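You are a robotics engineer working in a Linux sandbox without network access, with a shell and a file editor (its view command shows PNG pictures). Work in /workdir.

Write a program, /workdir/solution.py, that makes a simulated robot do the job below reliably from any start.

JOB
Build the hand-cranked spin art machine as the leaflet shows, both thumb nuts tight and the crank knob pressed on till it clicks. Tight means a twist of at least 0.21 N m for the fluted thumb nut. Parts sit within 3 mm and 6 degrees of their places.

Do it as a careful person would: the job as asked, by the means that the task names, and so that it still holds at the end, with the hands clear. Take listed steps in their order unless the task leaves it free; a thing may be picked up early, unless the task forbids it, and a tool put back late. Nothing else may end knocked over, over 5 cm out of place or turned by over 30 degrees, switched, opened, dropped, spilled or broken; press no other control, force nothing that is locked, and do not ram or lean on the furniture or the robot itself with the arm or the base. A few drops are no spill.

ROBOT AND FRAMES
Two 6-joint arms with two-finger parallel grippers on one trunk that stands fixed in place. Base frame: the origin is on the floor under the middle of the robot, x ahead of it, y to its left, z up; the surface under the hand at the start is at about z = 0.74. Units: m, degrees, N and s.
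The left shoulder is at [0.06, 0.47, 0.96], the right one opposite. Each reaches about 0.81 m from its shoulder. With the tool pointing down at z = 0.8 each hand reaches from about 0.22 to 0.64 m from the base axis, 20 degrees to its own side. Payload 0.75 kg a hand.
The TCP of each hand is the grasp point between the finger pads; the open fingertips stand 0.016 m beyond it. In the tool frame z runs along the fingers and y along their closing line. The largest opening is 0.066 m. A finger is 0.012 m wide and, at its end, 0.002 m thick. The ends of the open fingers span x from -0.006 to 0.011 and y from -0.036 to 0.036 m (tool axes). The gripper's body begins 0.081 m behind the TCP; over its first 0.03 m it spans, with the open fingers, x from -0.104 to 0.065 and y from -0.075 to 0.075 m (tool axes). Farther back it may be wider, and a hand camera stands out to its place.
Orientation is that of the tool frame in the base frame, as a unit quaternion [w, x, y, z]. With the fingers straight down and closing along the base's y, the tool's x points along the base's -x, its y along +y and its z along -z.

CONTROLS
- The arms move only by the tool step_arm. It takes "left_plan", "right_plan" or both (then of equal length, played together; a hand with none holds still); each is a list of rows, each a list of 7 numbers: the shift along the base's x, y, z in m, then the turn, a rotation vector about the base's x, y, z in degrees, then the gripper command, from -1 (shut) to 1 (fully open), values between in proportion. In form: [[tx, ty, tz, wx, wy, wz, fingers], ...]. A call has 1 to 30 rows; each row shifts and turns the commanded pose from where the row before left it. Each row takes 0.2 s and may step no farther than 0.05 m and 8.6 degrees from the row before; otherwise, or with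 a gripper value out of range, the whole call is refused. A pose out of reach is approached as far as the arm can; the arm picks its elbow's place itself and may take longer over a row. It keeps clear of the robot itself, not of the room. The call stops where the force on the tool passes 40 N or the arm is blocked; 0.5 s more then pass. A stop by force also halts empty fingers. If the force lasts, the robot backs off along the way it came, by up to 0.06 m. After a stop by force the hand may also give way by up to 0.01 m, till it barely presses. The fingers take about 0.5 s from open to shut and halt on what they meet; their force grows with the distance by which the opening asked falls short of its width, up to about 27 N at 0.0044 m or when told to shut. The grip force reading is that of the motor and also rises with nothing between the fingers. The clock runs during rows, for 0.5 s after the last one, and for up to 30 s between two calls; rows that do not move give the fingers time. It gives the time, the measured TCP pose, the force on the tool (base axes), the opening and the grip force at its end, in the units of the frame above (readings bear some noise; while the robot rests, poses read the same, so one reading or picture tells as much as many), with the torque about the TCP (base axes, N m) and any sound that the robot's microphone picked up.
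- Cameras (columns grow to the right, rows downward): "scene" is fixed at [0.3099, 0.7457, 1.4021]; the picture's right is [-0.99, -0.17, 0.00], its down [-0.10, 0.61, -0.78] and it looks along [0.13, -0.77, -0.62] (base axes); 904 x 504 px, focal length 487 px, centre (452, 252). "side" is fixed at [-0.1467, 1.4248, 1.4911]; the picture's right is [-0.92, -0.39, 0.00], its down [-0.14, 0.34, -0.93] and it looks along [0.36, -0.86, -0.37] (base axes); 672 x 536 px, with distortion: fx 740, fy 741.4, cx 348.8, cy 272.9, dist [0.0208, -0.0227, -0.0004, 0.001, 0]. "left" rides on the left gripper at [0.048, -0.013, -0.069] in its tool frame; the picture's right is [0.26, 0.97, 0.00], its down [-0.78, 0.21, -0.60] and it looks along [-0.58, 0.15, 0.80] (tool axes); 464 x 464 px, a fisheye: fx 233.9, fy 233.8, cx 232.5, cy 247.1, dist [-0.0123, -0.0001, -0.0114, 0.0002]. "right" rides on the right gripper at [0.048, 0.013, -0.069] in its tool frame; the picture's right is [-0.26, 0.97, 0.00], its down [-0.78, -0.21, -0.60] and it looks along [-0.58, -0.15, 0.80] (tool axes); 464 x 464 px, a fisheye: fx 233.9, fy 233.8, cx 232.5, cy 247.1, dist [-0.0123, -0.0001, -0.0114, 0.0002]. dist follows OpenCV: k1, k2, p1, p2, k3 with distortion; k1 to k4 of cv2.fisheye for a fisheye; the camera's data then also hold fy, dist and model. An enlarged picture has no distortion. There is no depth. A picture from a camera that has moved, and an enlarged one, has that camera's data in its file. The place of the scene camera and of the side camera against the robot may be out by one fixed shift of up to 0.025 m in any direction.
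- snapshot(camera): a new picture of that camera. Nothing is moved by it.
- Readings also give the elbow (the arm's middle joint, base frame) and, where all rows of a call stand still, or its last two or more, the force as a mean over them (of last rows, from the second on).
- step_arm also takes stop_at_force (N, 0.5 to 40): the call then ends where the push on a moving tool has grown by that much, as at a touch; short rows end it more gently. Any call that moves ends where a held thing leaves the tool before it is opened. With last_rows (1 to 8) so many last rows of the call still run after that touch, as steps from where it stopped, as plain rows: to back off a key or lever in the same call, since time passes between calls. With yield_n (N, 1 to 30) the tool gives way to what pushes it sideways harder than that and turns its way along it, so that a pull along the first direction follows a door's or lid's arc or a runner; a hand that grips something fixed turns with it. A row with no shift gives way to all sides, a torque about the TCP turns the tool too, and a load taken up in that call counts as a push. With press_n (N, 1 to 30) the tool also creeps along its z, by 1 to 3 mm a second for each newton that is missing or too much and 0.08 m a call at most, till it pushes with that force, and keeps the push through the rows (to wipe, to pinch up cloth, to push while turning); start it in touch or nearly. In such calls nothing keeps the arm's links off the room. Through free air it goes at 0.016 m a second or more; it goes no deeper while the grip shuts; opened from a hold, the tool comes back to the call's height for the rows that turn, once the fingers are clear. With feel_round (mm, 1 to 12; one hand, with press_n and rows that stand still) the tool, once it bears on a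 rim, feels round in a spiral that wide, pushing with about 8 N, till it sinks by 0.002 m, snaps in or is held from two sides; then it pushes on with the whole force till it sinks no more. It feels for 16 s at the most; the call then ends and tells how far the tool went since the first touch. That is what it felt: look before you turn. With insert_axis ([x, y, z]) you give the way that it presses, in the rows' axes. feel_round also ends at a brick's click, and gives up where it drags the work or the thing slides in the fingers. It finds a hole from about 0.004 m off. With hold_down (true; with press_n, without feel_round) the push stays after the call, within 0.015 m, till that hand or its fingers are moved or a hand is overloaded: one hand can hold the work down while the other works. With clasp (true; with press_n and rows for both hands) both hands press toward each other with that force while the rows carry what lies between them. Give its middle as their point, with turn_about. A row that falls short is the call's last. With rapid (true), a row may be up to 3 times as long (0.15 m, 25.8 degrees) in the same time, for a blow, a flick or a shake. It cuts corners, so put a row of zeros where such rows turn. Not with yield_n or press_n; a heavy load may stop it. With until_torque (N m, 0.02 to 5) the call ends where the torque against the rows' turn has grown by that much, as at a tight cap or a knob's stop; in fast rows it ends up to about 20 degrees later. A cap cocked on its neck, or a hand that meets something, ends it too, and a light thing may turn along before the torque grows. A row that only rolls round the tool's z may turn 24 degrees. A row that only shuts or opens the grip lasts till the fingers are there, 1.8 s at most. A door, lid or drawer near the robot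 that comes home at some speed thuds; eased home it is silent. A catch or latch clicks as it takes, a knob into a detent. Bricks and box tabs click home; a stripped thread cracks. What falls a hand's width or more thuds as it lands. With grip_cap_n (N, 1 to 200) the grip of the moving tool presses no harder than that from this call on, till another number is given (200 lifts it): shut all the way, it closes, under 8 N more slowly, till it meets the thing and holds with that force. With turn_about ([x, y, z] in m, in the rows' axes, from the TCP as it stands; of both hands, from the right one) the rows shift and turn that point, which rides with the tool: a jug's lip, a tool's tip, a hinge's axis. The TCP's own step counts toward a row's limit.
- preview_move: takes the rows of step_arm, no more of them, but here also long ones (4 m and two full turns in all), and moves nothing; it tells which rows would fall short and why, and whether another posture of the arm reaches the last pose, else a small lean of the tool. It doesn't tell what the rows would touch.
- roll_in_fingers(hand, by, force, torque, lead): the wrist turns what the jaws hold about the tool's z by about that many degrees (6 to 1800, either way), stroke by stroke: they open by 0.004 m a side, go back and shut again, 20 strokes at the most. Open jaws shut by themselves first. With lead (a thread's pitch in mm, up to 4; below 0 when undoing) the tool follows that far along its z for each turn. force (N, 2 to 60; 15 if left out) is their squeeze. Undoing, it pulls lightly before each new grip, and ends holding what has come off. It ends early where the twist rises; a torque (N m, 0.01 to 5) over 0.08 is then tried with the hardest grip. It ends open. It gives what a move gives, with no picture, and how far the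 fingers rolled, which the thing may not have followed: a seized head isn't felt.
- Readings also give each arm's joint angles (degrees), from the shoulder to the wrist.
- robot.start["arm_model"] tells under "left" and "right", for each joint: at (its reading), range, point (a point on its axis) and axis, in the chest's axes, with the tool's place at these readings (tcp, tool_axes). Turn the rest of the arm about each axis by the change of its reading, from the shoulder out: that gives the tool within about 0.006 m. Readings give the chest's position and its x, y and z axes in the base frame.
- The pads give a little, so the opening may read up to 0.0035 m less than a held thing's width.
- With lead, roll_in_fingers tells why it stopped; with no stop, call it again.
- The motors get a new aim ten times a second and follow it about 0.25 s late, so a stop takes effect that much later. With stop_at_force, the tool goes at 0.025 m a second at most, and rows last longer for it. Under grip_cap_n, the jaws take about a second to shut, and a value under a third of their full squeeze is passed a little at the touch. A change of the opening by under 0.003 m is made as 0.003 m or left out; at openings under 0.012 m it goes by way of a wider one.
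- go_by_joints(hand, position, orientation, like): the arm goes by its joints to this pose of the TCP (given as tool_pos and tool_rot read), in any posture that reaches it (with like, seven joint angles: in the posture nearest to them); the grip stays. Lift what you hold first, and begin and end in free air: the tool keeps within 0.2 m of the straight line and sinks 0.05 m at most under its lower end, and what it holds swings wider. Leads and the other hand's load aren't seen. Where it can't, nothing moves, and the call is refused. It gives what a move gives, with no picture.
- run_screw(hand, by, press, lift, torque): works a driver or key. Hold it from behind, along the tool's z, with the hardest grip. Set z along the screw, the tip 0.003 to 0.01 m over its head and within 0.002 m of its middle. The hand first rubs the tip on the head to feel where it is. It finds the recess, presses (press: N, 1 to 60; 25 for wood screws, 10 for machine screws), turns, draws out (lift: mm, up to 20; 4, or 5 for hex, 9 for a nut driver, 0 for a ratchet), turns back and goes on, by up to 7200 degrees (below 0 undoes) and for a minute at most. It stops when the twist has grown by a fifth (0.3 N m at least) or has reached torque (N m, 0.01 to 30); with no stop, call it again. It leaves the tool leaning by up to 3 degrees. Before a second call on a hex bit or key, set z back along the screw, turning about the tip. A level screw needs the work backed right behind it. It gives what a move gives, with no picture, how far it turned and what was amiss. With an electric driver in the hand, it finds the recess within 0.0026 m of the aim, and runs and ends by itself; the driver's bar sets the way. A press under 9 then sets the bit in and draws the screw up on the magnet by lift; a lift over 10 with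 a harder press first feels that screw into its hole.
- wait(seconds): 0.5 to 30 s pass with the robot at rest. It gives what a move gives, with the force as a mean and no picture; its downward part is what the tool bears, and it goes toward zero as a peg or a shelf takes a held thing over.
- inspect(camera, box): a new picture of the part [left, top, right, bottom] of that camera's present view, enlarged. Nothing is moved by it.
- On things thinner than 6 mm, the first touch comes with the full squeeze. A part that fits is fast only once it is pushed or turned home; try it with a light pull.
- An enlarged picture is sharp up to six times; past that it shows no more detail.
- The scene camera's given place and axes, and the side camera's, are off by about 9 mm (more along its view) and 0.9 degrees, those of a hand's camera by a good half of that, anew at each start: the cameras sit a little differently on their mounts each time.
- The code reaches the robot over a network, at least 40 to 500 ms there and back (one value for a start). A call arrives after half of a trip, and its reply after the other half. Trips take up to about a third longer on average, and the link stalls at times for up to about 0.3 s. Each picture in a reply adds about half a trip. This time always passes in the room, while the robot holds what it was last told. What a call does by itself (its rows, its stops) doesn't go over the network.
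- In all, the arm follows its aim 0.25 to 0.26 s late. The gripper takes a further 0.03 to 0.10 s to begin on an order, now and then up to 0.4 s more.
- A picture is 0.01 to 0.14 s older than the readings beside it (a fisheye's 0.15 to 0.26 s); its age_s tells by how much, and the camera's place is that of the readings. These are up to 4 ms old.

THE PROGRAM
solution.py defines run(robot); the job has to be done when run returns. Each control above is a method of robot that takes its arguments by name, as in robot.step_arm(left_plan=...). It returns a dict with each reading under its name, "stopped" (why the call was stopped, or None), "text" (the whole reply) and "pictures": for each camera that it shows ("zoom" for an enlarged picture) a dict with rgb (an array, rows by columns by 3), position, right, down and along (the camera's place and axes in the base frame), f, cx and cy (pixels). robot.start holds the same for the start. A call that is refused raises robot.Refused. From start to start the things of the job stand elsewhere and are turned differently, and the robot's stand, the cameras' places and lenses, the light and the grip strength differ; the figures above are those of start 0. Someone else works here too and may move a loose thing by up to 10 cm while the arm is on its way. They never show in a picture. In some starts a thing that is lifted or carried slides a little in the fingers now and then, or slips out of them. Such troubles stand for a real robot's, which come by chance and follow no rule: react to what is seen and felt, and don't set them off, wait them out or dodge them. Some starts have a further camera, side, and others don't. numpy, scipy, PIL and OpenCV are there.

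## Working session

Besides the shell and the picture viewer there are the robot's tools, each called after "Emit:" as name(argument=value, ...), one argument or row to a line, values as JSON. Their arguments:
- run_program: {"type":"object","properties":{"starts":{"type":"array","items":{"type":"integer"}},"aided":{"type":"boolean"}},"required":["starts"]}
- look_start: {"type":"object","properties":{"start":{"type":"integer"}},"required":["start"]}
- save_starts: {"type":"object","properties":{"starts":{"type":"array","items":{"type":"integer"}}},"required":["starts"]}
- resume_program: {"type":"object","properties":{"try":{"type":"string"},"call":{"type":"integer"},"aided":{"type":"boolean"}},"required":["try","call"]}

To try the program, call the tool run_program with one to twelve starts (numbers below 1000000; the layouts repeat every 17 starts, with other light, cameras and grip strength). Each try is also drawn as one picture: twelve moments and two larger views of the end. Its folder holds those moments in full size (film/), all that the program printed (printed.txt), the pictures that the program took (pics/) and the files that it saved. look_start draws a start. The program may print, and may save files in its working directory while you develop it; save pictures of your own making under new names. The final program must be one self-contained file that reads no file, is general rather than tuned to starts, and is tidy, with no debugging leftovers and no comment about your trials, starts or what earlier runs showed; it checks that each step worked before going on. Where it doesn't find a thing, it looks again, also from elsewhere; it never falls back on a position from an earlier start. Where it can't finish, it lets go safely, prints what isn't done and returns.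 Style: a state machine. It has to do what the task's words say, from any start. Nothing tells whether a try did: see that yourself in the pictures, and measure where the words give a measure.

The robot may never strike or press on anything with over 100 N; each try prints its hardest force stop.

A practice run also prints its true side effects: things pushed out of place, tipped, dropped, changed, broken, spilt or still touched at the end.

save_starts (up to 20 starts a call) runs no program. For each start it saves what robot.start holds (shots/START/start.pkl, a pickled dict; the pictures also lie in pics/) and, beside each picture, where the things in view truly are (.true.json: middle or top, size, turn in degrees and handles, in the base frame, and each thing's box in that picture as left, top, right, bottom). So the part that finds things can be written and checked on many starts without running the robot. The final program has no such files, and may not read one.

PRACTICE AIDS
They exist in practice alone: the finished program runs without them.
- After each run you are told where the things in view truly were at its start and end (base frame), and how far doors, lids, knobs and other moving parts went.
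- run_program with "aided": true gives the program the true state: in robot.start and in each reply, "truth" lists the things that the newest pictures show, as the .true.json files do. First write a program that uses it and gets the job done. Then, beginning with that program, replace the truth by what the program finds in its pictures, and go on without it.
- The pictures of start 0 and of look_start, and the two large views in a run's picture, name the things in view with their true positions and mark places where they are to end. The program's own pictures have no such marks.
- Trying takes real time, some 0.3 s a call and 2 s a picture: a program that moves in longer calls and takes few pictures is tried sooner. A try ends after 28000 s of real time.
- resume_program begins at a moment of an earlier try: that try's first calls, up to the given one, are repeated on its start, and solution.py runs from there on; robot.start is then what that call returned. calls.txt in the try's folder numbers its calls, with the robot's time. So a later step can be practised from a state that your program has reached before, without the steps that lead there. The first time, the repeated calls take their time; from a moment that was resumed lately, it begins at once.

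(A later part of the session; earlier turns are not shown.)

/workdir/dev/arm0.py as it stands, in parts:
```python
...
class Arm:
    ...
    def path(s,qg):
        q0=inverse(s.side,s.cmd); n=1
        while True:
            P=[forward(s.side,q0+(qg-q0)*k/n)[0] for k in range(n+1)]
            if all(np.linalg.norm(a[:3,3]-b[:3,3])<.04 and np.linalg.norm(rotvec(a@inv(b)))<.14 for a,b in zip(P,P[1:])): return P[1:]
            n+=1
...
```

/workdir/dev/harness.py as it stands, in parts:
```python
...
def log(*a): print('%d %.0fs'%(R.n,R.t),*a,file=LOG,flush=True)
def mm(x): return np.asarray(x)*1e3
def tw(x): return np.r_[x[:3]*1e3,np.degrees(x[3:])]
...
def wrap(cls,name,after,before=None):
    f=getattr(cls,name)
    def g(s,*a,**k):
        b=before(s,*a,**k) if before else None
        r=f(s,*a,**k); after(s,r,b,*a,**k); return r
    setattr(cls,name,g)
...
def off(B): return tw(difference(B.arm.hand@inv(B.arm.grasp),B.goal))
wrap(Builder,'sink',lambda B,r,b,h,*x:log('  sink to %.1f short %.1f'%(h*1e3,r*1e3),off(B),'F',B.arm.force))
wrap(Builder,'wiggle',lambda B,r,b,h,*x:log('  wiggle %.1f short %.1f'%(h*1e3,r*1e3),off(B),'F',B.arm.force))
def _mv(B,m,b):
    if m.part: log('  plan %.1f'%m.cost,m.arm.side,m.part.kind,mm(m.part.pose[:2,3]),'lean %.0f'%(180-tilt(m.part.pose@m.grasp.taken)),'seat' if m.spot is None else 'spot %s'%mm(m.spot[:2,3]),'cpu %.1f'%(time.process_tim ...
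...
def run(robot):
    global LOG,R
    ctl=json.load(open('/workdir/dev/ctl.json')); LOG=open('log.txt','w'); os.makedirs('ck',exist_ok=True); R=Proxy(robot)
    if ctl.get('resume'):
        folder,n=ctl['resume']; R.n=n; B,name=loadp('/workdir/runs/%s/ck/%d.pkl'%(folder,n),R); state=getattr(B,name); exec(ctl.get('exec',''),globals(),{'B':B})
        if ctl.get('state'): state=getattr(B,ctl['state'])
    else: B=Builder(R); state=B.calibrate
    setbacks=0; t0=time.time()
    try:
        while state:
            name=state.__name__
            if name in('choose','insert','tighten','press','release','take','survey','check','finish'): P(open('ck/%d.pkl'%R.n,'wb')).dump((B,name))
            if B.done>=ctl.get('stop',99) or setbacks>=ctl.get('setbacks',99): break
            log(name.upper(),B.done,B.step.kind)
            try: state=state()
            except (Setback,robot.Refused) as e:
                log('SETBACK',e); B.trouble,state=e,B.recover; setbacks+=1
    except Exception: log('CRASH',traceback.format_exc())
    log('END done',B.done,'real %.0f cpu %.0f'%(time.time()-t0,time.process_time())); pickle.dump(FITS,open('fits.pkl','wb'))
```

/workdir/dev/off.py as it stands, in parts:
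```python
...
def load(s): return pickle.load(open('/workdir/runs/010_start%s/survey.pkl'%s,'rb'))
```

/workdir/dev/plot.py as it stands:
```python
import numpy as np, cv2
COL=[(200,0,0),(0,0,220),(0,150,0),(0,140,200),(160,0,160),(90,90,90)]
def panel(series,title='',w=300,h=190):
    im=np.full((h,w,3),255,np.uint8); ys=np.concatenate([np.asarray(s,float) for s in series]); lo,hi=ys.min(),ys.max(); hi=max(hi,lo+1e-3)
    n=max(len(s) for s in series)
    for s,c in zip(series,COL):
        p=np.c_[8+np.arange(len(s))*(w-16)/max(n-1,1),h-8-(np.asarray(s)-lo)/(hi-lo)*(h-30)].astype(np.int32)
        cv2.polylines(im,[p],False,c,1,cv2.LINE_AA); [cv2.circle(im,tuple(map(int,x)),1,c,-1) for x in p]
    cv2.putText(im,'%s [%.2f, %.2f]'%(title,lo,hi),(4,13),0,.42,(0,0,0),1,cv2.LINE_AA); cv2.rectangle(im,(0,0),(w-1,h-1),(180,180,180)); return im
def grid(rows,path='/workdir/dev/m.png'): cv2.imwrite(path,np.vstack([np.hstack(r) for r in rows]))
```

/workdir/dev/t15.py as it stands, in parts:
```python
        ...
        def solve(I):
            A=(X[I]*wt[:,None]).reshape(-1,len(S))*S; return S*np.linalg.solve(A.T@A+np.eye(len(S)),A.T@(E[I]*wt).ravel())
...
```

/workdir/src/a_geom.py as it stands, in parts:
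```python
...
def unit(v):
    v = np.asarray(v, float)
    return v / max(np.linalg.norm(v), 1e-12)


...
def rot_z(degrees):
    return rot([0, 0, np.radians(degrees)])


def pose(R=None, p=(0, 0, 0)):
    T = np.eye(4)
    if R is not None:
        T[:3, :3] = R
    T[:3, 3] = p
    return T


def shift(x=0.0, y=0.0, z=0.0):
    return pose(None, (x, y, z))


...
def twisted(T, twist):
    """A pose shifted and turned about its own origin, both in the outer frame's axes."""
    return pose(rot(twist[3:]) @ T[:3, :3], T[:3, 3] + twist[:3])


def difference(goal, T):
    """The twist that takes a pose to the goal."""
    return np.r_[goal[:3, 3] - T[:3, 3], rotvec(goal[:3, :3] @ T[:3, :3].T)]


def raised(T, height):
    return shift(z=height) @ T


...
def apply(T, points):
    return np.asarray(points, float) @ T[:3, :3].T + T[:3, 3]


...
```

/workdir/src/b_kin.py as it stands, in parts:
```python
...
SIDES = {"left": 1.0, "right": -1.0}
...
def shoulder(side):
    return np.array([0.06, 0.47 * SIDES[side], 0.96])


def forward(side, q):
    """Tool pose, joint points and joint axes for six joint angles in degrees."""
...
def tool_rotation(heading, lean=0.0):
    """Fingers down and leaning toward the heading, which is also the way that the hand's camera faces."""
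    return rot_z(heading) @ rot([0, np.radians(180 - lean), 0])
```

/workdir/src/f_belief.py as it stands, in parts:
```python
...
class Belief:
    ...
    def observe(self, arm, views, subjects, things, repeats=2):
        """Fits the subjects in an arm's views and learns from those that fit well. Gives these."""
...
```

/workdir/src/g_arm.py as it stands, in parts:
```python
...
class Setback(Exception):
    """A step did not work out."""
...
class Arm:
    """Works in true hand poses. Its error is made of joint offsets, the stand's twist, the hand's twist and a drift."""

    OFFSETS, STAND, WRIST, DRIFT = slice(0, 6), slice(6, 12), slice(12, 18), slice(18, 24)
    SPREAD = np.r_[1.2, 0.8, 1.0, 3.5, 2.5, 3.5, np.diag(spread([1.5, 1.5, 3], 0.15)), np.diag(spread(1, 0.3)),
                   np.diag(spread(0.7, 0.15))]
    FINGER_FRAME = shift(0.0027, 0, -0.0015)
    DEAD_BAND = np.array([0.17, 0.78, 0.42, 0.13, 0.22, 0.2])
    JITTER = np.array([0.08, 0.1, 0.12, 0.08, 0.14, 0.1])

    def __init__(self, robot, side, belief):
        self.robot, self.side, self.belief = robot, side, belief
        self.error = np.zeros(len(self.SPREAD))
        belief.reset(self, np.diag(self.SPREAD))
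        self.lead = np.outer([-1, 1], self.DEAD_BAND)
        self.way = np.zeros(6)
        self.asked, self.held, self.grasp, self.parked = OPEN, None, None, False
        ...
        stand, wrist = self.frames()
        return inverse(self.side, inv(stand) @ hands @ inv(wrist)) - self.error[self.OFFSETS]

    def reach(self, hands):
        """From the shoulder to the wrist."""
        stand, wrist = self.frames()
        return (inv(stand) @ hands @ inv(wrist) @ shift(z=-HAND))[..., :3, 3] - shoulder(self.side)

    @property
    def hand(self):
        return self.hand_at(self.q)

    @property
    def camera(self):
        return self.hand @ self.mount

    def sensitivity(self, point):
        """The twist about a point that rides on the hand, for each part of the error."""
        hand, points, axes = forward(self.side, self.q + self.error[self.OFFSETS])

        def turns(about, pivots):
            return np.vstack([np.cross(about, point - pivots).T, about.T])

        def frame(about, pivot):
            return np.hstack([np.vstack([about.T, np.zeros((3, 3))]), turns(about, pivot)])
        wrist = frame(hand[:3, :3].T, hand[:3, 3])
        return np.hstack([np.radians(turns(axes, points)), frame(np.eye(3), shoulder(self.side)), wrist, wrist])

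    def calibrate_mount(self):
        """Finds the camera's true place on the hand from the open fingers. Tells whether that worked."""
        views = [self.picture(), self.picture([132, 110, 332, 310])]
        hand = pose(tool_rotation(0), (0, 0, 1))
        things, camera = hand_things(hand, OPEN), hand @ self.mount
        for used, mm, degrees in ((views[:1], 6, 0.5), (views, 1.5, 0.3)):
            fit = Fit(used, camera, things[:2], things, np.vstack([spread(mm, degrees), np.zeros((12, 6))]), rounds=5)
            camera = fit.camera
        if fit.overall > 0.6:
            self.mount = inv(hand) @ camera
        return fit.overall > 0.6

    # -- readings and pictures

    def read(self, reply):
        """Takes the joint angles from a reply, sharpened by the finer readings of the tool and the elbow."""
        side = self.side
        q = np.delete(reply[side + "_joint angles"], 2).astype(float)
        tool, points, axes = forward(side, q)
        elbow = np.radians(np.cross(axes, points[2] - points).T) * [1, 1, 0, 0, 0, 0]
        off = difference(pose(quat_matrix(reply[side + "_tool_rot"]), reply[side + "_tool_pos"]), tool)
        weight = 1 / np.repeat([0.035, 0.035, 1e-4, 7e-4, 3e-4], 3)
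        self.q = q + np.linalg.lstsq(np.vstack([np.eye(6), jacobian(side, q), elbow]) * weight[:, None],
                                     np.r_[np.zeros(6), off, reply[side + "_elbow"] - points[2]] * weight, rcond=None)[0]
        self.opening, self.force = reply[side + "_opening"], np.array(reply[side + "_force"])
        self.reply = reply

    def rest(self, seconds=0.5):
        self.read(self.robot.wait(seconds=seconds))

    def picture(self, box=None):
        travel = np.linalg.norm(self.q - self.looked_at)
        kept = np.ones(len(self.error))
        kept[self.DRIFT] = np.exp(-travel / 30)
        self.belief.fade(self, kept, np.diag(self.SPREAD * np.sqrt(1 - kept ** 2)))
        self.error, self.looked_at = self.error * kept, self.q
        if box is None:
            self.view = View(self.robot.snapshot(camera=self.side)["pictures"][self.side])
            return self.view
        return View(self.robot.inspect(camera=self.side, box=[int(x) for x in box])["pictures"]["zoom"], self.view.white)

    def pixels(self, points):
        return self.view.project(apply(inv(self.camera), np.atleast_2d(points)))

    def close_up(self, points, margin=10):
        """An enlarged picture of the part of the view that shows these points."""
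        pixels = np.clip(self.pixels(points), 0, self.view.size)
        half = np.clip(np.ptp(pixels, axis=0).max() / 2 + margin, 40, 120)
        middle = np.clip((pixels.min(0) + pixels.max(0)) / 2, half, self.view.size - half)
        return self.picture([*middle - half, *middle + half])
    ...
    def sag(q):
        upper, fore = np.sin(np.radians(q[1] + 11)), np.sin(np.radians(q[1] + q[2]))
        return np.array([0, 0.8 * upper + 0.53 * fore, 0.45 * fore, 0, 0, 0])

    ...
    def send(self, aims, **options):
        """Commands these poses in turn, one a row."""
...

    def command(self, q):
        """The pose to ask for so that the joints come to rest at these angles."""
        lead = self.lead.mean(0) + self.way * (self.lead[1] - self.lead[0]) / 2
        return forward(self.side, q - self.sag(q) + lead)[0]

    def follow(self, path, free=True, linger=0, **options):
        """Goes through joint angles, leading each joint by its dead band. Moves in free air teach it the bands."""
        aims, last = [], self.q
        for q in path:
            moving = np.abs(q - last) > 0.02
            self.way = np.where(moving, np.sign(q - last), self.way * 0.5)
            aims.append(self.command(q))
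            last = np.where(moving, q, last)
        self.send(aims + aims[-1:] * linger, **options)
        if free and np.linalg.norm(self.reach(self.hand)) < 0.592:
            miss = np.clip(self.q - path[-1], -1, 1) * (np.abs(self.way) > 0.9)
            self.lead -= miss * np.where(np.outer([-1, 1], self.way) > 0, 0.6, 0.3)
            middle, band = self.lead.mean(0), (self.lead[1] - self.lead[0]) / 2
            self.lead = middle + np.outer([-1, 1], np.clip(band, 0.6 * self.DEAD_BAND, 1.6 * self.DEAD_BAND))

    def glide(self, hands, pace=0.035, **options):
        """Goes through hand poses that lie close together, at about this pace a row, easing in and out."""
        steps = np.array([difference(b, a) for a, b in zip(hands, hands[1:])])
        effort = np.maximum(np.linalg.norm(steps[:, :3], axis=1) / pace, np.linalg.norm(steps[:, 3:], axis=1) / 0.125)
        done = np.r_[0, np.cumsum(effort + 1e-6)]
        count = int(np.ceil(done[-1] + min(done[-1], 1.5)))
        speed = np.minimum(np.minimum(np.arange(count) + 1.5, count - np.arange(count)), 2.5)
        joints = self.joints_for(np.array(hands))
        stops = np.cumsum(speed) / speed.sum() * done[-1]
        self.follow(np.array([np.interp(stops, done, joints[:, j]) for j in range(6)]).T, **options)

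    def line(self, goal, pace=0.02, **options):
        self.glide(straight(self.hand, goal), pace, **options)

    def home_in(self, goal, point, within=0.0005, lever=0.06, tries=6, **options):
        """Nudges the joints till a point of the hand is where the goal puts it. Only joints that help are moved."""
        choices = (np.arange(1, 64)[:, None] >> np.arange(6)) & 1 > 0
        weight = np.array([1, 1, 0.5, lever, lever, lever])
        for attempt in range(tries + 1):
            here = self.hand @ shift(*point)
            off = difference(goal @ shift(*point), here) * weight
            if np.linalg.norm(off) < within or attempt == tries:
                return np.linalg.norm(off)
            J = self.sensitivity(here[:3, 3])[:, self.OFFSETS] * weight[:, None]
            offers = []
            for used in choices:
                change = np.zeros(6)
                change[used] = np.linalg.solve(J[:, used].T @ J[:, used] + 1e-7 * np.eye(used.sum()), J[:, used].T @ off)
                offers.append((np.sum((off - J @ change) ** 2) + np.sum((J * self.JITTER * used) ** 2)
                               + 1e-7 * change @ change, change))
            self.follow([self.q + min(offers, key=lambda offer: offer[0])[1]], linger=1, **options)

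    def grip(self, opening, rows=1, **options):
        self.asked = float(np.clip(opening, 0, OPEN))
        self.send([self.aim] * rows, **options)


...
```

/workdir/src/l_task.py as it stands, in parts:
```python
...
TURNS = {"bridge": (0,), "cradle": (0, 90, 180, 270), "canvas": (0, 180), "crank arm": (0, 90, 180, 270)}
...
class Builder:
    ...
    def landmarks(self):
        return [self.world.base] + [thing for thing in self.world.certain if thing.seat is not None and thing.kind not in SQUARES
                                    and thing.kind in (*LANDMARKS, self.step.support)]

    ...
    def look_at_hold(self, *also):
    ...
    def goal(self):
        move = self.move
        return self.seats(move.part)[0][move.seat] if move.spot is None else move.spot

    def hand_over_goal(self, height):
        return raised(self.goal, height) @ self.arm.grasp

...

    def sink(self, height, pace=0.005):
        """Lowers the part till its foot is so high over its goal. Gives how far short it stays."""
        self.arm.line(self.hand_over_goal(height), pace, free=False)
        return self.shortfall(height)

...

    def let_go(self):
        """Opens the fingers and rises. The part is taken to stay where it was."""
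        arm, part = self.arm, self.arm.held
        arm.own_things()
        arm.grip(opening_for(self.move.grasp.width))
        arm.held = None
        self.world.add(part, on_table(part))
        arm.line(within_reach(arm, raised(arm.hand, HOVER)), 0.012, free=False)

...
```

View /workdir/dev/m.png

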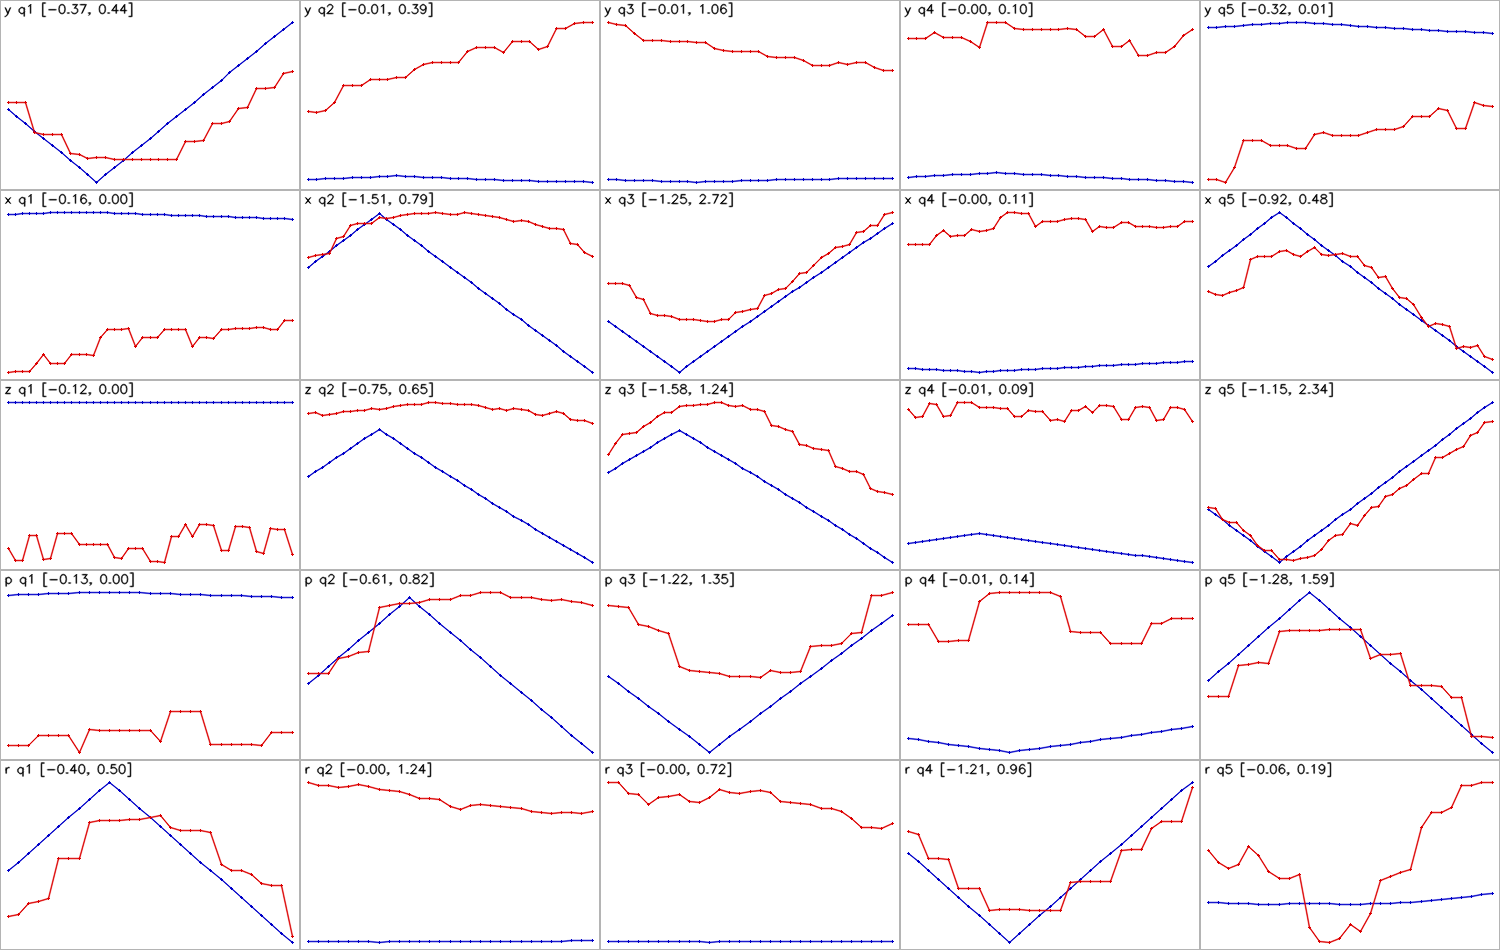

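```bash
cd /workdir
python3 - <<'EOF'
import re
p='src/g_arm.py'; s=open(p).read()
a=s.index('    def command(self, q):'); b=s.index('    def glide(')
s=s[:a]+'''    def command(self, q):
        """The pose to ask for so that the joints come to rest at these angles."""
        lead = self.lead.mean(0) + self.way * (self.lead[1] - self.lead[0]) / 2
        return forward(self.side, q - self.sag(q) + lead)[0]

    def follow(self, path, free=True, **options):
        """Goes through joint angles, leading each joint by its dead band. Moves in free air teach it the bands."""
        aims, last = [], self.q
        for q in path:
            moving = np.abs(q - last) > 0.02
            self.way = np.where(moving, np.sign(q - last), self.way * 0.5)
            aims.append(self.command(q))
            last = np.where(moving, q, last)
        # The robot leaves out very small turns; a slight roll and its undoing make it take the last pose in full.
        roll = pose(rot_z(0.6 * SIDES[self.side] * (1 if self.way[5] > 0 else -1)))
        self.send(aims[:-1] + [aims[-1] @ roll, aims[-1]], **options)
        if free and np.linalg.norm(self.reach(self.hand)) < 0.592:
            miss = np.clip(self.q - path[-1], -1, 1) * (np.abs(self.way) > 0.9)
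            self.lead -= miss * np.where(np.outer([-1, 1], self.way) > 0, 0.6, 0.3)
            middle, band = self.lead.mean(0), (self.lead[1] - self.lead[0]) / 2
            self.lead = middle + np.outer([-1, 1], np.clip(band, 0.5 * self.DEAD_BAND, 1.6 * self.DEAD_BAND))

'''+s[b:]
a=s.index('    def home_in('); b=s.index('    def grip(')
s=s[:a]+'''    def miss(self, goal, point):
        """The twist that takes a point of the hand to where the goal puts it."""
        return difference(goal @ shift(*point), self.hand @ shift(*point))

    def nudge(self, goal, point, lever=0.06, **options):
        """One small move toward the goal. Only joints that help are moved, and they are spared a change of direction."""
        weight = np.array([1, 1, 0.5, lever, lever, lever])
        off = self.miss(goal, point) * weight
        J = self.sensitivity(apply(self.hand, point))[:, self.OFFSETS] * weight[:, None]
        offers = []
        for used in (np.arange(1, 64)[:, None] >> np.arange(6)) & 1 > 0:
            change = np.zeros(6)
            change[used] = np.linalg.solve(J[:, used].T @ J[:, used] + 5e-8 * np.eye(used.sum()), J[:, used].T @ off)
            jitter = used * np.where(change * self.way > 0, self.JITTER, self.JITTER + 0.15 * self.DEAD_BAND)
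            offers.append((np.sum((off - J @ change) ** 2) + np.sum((J * jitter) ** 2) + 5e-8 * change @ change, change))
        self.follow([self.q + min(offers, key=lambda offer: offer[0])[1]], **options)

    def home_in(self, goal, point, within=0.0005, lever=0.06, tries=6, **options):
        """Nudges the hand till a point of it is where the goal puts it. Gives what is left."""
        for attempt in range(tries + 1):
            off = np.linalg.norm(self.miss(goal, point) * [1, 1, 0.5, lever, lever, lever])
            if off < within or attempt == tries:
                return off
            self.nudge(goal, point, lever, **options)

'''+s[b:]
s=s.replace("DEAD_BAND = np.array([0.17, 0.78, 0.42, 0.13, 0.22, 0.2])","DEAD_BAND = np.array([0.12, 0.8, 0.36, 0.08, 0.2, 0.17])")
s=s.replace("JITTER = np.array([0.08, 0.1, 0.12, 0.08, 0.14, 0.1])","JITTER = np.array([0.04, 0.06, 0.1, 0.05, 0.08, 0.06])")
open(p,'w').write(s)
EOF
cat > dev/x1.py <<'EOF'
from harness import *
import harness
def go(B):
    a=B.arm; a.line(raised(a.hand,.08)); out=[]; rng=np.random.default_rng(0); pt=np.array([0,0,.016])
    n=0
    while n<16:
        G=pose(tool_rotation(rng.uniform(-90,0),rng.choice([0,0,20,35])),(rng.uniform(.33,.45),rng.uniform(-.08,.25),.88)); r=np.linalg.norm(a.reach(G))
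        if r>.593 or (n%2 and r<.56): continue
        n+=1; a.line(raised(G,.04),.04); a.line(raised(G,.012),.015); e=[]
        for k in range(9):
            z=-a.miss(G,pt)[2]; e.append(np.r_[tw(-a.miss(G,pt)),a.lead.ravel()])
            a.nudge(raised(G,z-.002),pt)
        out.append((r,G,np.array(e)))
    pickle.dump(out,open('x1.pkl','wb'))
EOF
cat > dev/x1s.py <<'EOF'
import sys,pickle; sys.path[:0]=['/workdir/src']
from b_kin import *
np.set_printoptions(precision=1,suppress=True,linewidth=200)
o=pickle.load(open('/workdir/runs/%s/x1.pkl'%sys.argv[1],'rb'))
for r,G,e in sorted(o,key=lambda x:x[0]):
    u=unit(G[:2,3]-shoulder('left')[:2]); print('%.3f'%r,'rad',e[:,:2]@u,'tan',e[:,:2]@[-u[1],u[0]],'dz',np.diff(e[:,2]),'rot %.1f'%np.linalg.norm(e[:,3:6],axis=1).max())
E=np.array([np.linalg.norm(e[:,:2],axis=1) for r,G,e in o]); print(np.sqrt((E**2).mean(0)).round(2).tolist(), o[-1][2][-1,6:].round(2).tolist())
EOF
```

```text
(no output)
```

Emit:
resume_program(
  try="012_start11",
  call=80,
)

```text
start 11: the program ran to its end; ended at 326 s after 177 calls; force stops 0; side effects: sa bush2 is still touched; picture: runs/016_start11/film.png
truly, at the start (base frame, m): spin art base middle [0.384, 0.05, 0.777], turned -90.0 degrees; brass bush middle [0.283, 0.197, 0.744], turned 15.0 degrees; brass bush middle [0.212, 0.079, 0.744], turned -7.0 degrees; brass bush middle [0.272, 0.075, 0.744], turned -125.0 degrees; crank gear middle [0.546, -0.234, 0.767], turned -84.0 degrees; double gear middle [0.397, -0.319, 0.755], turned -89.0 degrees; spindle gear middle [0.482, -0.413, 0.775], turned 108.0 degrees; spacer pillar middle [0.225, 0.022, 0.76], turned 27.0 degrees; spacer pillar middle [0.347, -0.228, 0.76], turned -146.0 degrees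; bridge bar middle [0.543, 0.051, 0.75], turned -89.0 degrees; spin paint bottle middle [0.234, -0.479, 0.784], turned -9.0 degrees; spin paint bottle middle [0.563, -0.414, 0.784], turned 140.0 degrees; splash bowl middle [0.327, 0.381, 0.766], turned -87.0 degrees; canvas cradle middle [0.356, -0.505, 0.752], turned 21.0 degrees; mini canvas middle [0.275, -0.339, 0.748], turned 44.0 degrees; guard ring middle [0.558, 0.433, 0.748], turned 66.0 degrees
truly, at the end (base frame, m): spin art base middle [0.384, 0.05, 0.777], turned -90.0 degrees; brass bush middle [0.283, 0.197, 0.744], turned 15.0 degrees; brass bush middle [0.212, 0.079, 0.744], turned -7.0 degrees; brass bush middle [0.411, 0.041, 0.859], turned -70.0 degrees; crank gear middle [0.546, -0.234, 0.767], turned -84.0 degrees; double gear middle [0.397, -0.319, 0.755], turned -89.0 degrees; spindle gear middle [0.482, -0.413, 0.775], turned 108.0 degrees; spacer pillar middle [0.225, 0.022, 0.76], turned 27.0 degrees; spacer pillar middle [0.347, -0.228, 0.76], turned -146.0 degrees; bridge bar middle [0.543, 0.051, 0.75], turned -89.0 degrees; spin paint bottle middle [0.234, -0.479, 0.784], turned -9.0 degrees; spin paint bottle middle [0.563, -0.414, 0.784], turned 140.0 degrees; splash bowl middle [0.327, 0.381, 0.766], turned -87.0 degrees; canvas cradle middle [0.356, -0.505, 0.752], turned 21.0 degrees; mini canvas middle [0.275, -0.339, 0.748], turned 44.0 degrees; guard ring middle [0.558, 0.433, 0.748], turned 66.0 degrees
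```

```bash
cd /workdir; python3 dev/x1s.py 016_start11; tail -2 runs/016_start11/log.txt
```

```text
0.359 rad [-0.3  0.4  0.1  0.6 -0.6 -1.2 -0.6  0.9 -0.7] tan [-0.9 -0.6 -0.3  0.1 -0.6  0.2  0.5 -0.9  0.9] dz [-2.9 -2.1 -0.8 -2.5 -2.8 -2.5 -1.7 -2.2] rot 0.9
0.360 rad [ 0.6 -1.2  0.4 -0.1 -0.7 -0.3  0.9  1.5 -0.2] tan [-0.1  0.2 -0.7  0.2 -0.2  0.1 -0.5 -0.7 -1.2] dz [-4.5 -1.1 -2.1 -2.8 -0.9 -2.  -1.9 -1.8] rot 0.9
0.477 rad [-0.3  0.4 -0.4 -0.3  0.2  0.1 -0.4  0.9  0. ] tan [-0.9  0.1  0.1 -0.   0.1 -0.2 -0.   0.6 -0.9] dz [-3.2 -2.6 -1.9 -1.6 -1.3 -3.  -1.  -2.7] rot 0.8
0.491 rad [-0.1 -0.7  1.2 -0.1 -0.1 -0.1 -0.1 -0.4 -0.1] tan [-0.2 -0.3  0.1 -0.2  0.4  0.1  0.2 -0.   0.1] dz [-4.4 -1.1 -1.5 -3.1 -2.3 -1.7 -1.9 -1.9] rot 0.7
0.514 rad [-0.1 -0.2  0.3  0.3  0.3  0.1  1.  -0.2 -2.2] tan [-0.6 -0.6  0.1  0.   0.  -0.1  0.4 -0.1  0.2] dz [-1.  -2.8 -1.7 -0.2 -1.  -1.2 -2.5 -6.3] rot 1.0
0.550 rad [-0.   0.2 -0.1  0.8 -0.3  0.1  1.3 -0.4 -0.7] tan [-0.6 -0.5 -0.5  0.1  0.2  0.4  0.2  0.3 -0.2] dz [-2.4 -1.5 -1.4 -2.1 -0.1 -0.7 -1.9 -3.8] rot 0.6
0.564 rad [ 1.1 -1.7  0.3 -1.6 -0.1  0.1 -0.6 -0.9 -0.7] tan [ 0.5  0.1  0.2 -0.2  0.8  0.4 -1.  -0.6  1. ] dz [-5.3 -2.1 -3.1 -1.4 -2.5 -1.9 -2.4 -3.3] rot 0.9
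0.571 rad [-0.5 -0.2 -0.3 -0.1  0.5  0.1 -0.1 -0.7 -0.5] tan [-0.8  0.6  0.4  0.2  0.1 -0.5 -0.4 -0.5 -0.4] dz [-2.1 -1.7 -3.6 -1.5 -2.4 -0.9 -2.8 -0.2] rot 0.8
0.573 rad [-0.2  1.7  0.5 -1.  -0.2 -0.4  0.5  0.3  0.3] tan [-0.2 -0.2 -0.2 -0.  -0.  -0.  -0.1 -0.1 -0.4] dz [-0.3 -1.9 -2.8 -2.  -2.2 -1.3 -0.9 -2.6] rot 0.5
0.573 rad [ 0.1  0.  -0.5  1.4 -0.5 -0.5  0.1  0.6  0. ] tan [-0.2 -0.2  0.2  0.   0.1 -0.2 -0.1  0.1 -0.2] dz [-1.2 -2.9 -1.  -2.3 -2.1 -3.1 -0.8 -3. ] rot 0.7
0.579 rad [ 0.6 -0.4 -0.3  0.7 -0.2  0.5 -0.1  0.8 -1.7] tan [-0.5 -0.1 -0.4 -0.   0.2 -0.   0.1 -0.4  0.1] dz [-3.  -2.  -0.  -3.8 -1.1 -2.9 -1.8 -7.3] rot 0.8
0.583 rad [-0.7 -0.6  1.1 -0.1 -1.   0.4 -0.3  0.4  0. ] tan [-0.4  0.2  0.1  0.7 -0.5 -0.   0.1  0.1 -0.1] dz [-0.4 -1.6 -2.9 -3.   0.  -3.  -0.5 -3.6] rot 0.5
0.583 rad [ 0.4 -0.1  0.3  0.2 -0.  -0.2 -0.1  1.3 -0.3] tan [ 0.8  0.6  0.6  0.1 -0.3 -0.2 -0.1 -0.6 -0.2] dz [-2.5 -3.6 -0.7 -2.2 -3.7 -1.2  0.2 -3.8] rot 0.6
0.589 rad [-1.8 -0.2  0.3  0.5  0.4 -0.   0.6  0.6  1. ] tan [ 0.2 -0.1 -0.3 -0.  -0.4 -0.2  0.1  0.3  0.1] dz [-0.8 -0.5 -1.  -2.4 -2.5 -0.9 -2.7 -0.1] rot 0.6
0.589 rad [-1.6 -0.4 -1.5 -0.1 -0.1 -1.4 -0.8  0.7 -0.2] tan [-0.5  0.2  0.4  0.3  0.2 -0.1 -0.1 -0.1 -0.1] dz [-3.7 -3.6 -1.  -3.2 -3.9 -3.4 -1.4 -3.3] rot 0.8
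0.591 rad [-0.9 -0.6 -0.  -0.6 -0.2  0.2 -0.2 -0.9  0.2] tan [-0.7 -0.7 -0.5 -0.7  0.3 -0.2  0.  -0.2 -0.1] dz [-0.4 -0.6 -3.2 -0.9 -0.  -2.2 -6.8 -1.4] rot 0.3
[0.96, 0.85, 0.72, 0.75, 0.55, 0.58, 0.7, 0.91, 0.98] [-0.27, -0.58, -1.18, -0.35, 0.04, -0.21, -0.08, 1.25, -0.28, -0.1, 0.64, 0.06]
257 326s END done 0 real 0 cpu 1
```

```bash
cd /workdir; python3 - <<'EOF'
p='src/l_task.py'; s=open(p).read()
a=s.index('    def sink(self, height'); b=s.index('    def let_go(')
s=s[:a]+'''    @property
    def offset(self):
        """The twist that takes the held part from its goal to where it is."""
        return difference(self.arm.hand @ inv(self.arm.grasp), self.goal)

    def sink(self, height, pace=0.005, free=False):
        """Lowers the part in one go till its foot is so high over its goal."""
        self.arm.line(self.hand_over_goal(height), pace, free=free)

    def feed(self, height, sway=0.0015, twist=0.0, patience=9, clear=np.inf):
        """Lowers the part in small steps, so that it presses lightly at most. Where it is held up, it is worked
        sideways and to and fro. Above the height `clear` it touches nothing. Tells whether it got down."""
        arm, bias, stalls, lowest = self.arm, np.zeros(2), 0, self.offset[2]
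        lever = np.clip(arm.held.shape.radius, 0.04, 0.16)
        while self.offset[2] > height + 0.001 and stalls < patience:
            level = max(self.offset[2] - 0.002, height) - 0.0005 * min(stalls, 4)
            search = max(stalls - 2, 0)
            aside = bias + sway * min(search / 2, 1.5) * np.array([np.cos(2.4 * search), np.sin(2.4 * search)])
            turn = np.radians(twist) * min(stalls, 4) / 4 * (-1) ** stalls
            arm.nudge(twisted(self.goal, np.r_[aside, level, 0, 0, turn]) @ arm.grasp, inv(arm.grasp)[:3, 3], lever,
                      free=level > clear)
            stalls = stalls + 1 if self.offset[2] > lowest - 0.0008 else 0
            lowest = min(lowest, self.offset[2]) if stalls == 0 else lowest
            bias = np.clip(bias - 0.6 * self.offset[:2], -0.002, 0.002) if stalls in (1, 2) else bias * 0.7
        return self.offset[2] <= height + 0.001

    def set_down(self):
        self.arm.rest()
        self.look_at_hold()
        self.sink(0.005)
        self.feed(0.0, 0.0, patience=2, clear=0.002)
        return self.release

    def line_up(self, entry):
        """Looks at the part and its seat, and brings the part's mouth right over its guide."""
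        arm, world = self.arm, self.world
        arm.rest()
        guide = apply(self.goal, np.outer((0, entry), UP))
        views = self.look_at_hold(guide)
        world.observe(arm, views, self.landmarks())
        self.sink(entry + 0.004, 0.004, free=True)
        arm.home_in(self.hand_over_goal(min(self.offset[2], entry + 0.004)), inv(arm.grasp)[:3, 3], 0.0009,
                    np.clip(arm.held.shape.radius, 0.04, 0.16), 3)

    def insert(self):
        step = self.step
        for entry in [entry / 1e3 for entry in step.entries]:
            self.line_up(entry)
            if step.kind == "nut":
                self.feed(entry - 0.003, patience=3, clear=entry)
                return self.tighten
            if not self.feed(max(entry - 0.006, 0.0), twist=4 * (step.kind in TURNS), clear=entry):
                raise Setback(f"the {step.kind} does not go on")
        if step.kind == "knob":
            return self.release
        if self.offset[2] > 0.005:
            self.sink(0.002, 0.006)
        if not self.feed(0.001, 0.0005, 10 * ("gear" in step.kind), 7) and self.offset[2] > 0.0035:
            raise Setback(f"the {step.kind} does not go home")
        return self.release

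'''+s[b:]
open(p,'w').write(s)
p='src/g_arm.py'; s=open(p).read()
s=s.replace("> 0, 0.6, 0.3)","> 0, 0.5, 0.3)")
open(p,'w').write(s)
p='dev/harness.py'; s=open(p).read()
a=s.index("wrap(Builder,'sink'"); b=s.index("def _mv(")
s=s[:a]+'''wrap(Builder,'sink',lambda B,r,b,h,*x,**k:log('  sink to %.1f'%(h*1e3),off(B)))
TR=[]
wrap(Arm,'nudge',lambda a,r,b,*x,**k:a.held and BB and TR.append('(%.1f %.1f|%.1f)'%tuple(off(BB[0])[:3])))
BB=[]
wrap(Builder,'feed',lambda B,r,b,h,*x,**k:log('  feed to %.1f'%(h*1e3),r,''.join(TR),off(B)[3:],'F',B.arm.force),lambda *a,**k:TR.clear())
'''+s[b:]
s=s.replace("    setbacks=0; t0","    BB.append(B); setbacks=0; t0")
open(p,'w').write(s)
EOF
echo '{"resume":["012_start11",80],"stop":6,"setbacks":4}' > dev/ctl.json
```

```text
(no output)
```

Emit:
resume_program(
  try="012_start11",
  call=80,
)

```text
start 11: the program ran to its end; ended at 738 s after 431 calls; force stops 0; side effects: none; picture: runs/017_start11/film.png
truly, at the start (base frame, m): spin art base middle [0.384, 0.05, 0.777], turned -90.0 degrees; brass bush middle [0.283, 0.197, 0.744], turned 15.0 degrees; brass bush middle [0.212, 0.079, 0.744], turned -7.0 degrees; brass bush middle [0.272, 0.075, 0.744], turned -125.0 degrees; crank gear middle [0.546, -0.234, 0.767], turned -84.0 degrees; double gear middle [0.397, -0.319, 0.755], turned -89.0 degrees; spindle gear middle [0.482, -0.413, 0.775], turned 108.0 degrees; spacer pillar middle [0.225, 0.022, 0.76], turned 27.0 degrees; spacer pillar middle [0.347, -0.228, 0.76], turned -146.0 degrees; bridge bar middle [0.543, 0.051, 0.75], turned -89.0 degrees; spin paint bottle middle [0.234, -0.479, 0.784], turned -9.0 degrees; spin paint bottle middle [0.563, -0.414, 0.784], turned 140.0 degrees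; splash bowl middle [0.327, 0.381, 0.766], turned -87.0 degrees; canvas cradle middle [0.356, -0.505, 0.752], turned 21.0 degrees; mini canvas middle [0.275, -0.339, 0.748], turned 44.0 degrees; guard ring middle [0.558, 0.433, 0.748], turned 66.0 degrees
truly, at the end (base frame, m): spin art base middle [0.384, 0.05, 0.777], turned -90.0 degrees; brass bush middle [0.384, 0.038, 0.761], turned -13.0 degrees; brass bush middle [0.384, 0.106, 0.761], turned 132.0 degrees; brass bush middle [0.384, -0.036, 0.761], turned -51.0 degrees; crank gear middle [0.384, -0.035, 0.792], turned -105.0 degrees; double gear middle [0.397, -0.319, 0.755], turned -89.0 degrees; spindle gear middle [0.482, -0.413, 0.775], turned 108.0 degrees; spacer pillar middle [0.225, 0.022, 0.76], turned 27.0 degrees; spacer pillar middle [0.347, -0.228, 0.76], turned -146.0 degrees; bridge bar middle [0.543, 0.051, 0.75], turned -89.0 degrees; spin paint bottle middle [0.234, -0.479, 0.784], turned -9.0 degrees; spin paint bottle middle [0.563, -0.414, 0.784], turned 140.0 degrees; splash bowl middle [0.327, 0.381, 0.766], turned -87.0 degrees; canvas cradle middle [0.356, -0.505, 0.752], turned 21.0 degrees; mini canvas middle [0.275, -0.339, 0.748], turned 44.0 degrees; guard ring middle [0.558, 0.433, 0.748], turned 66.0 degrees
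```

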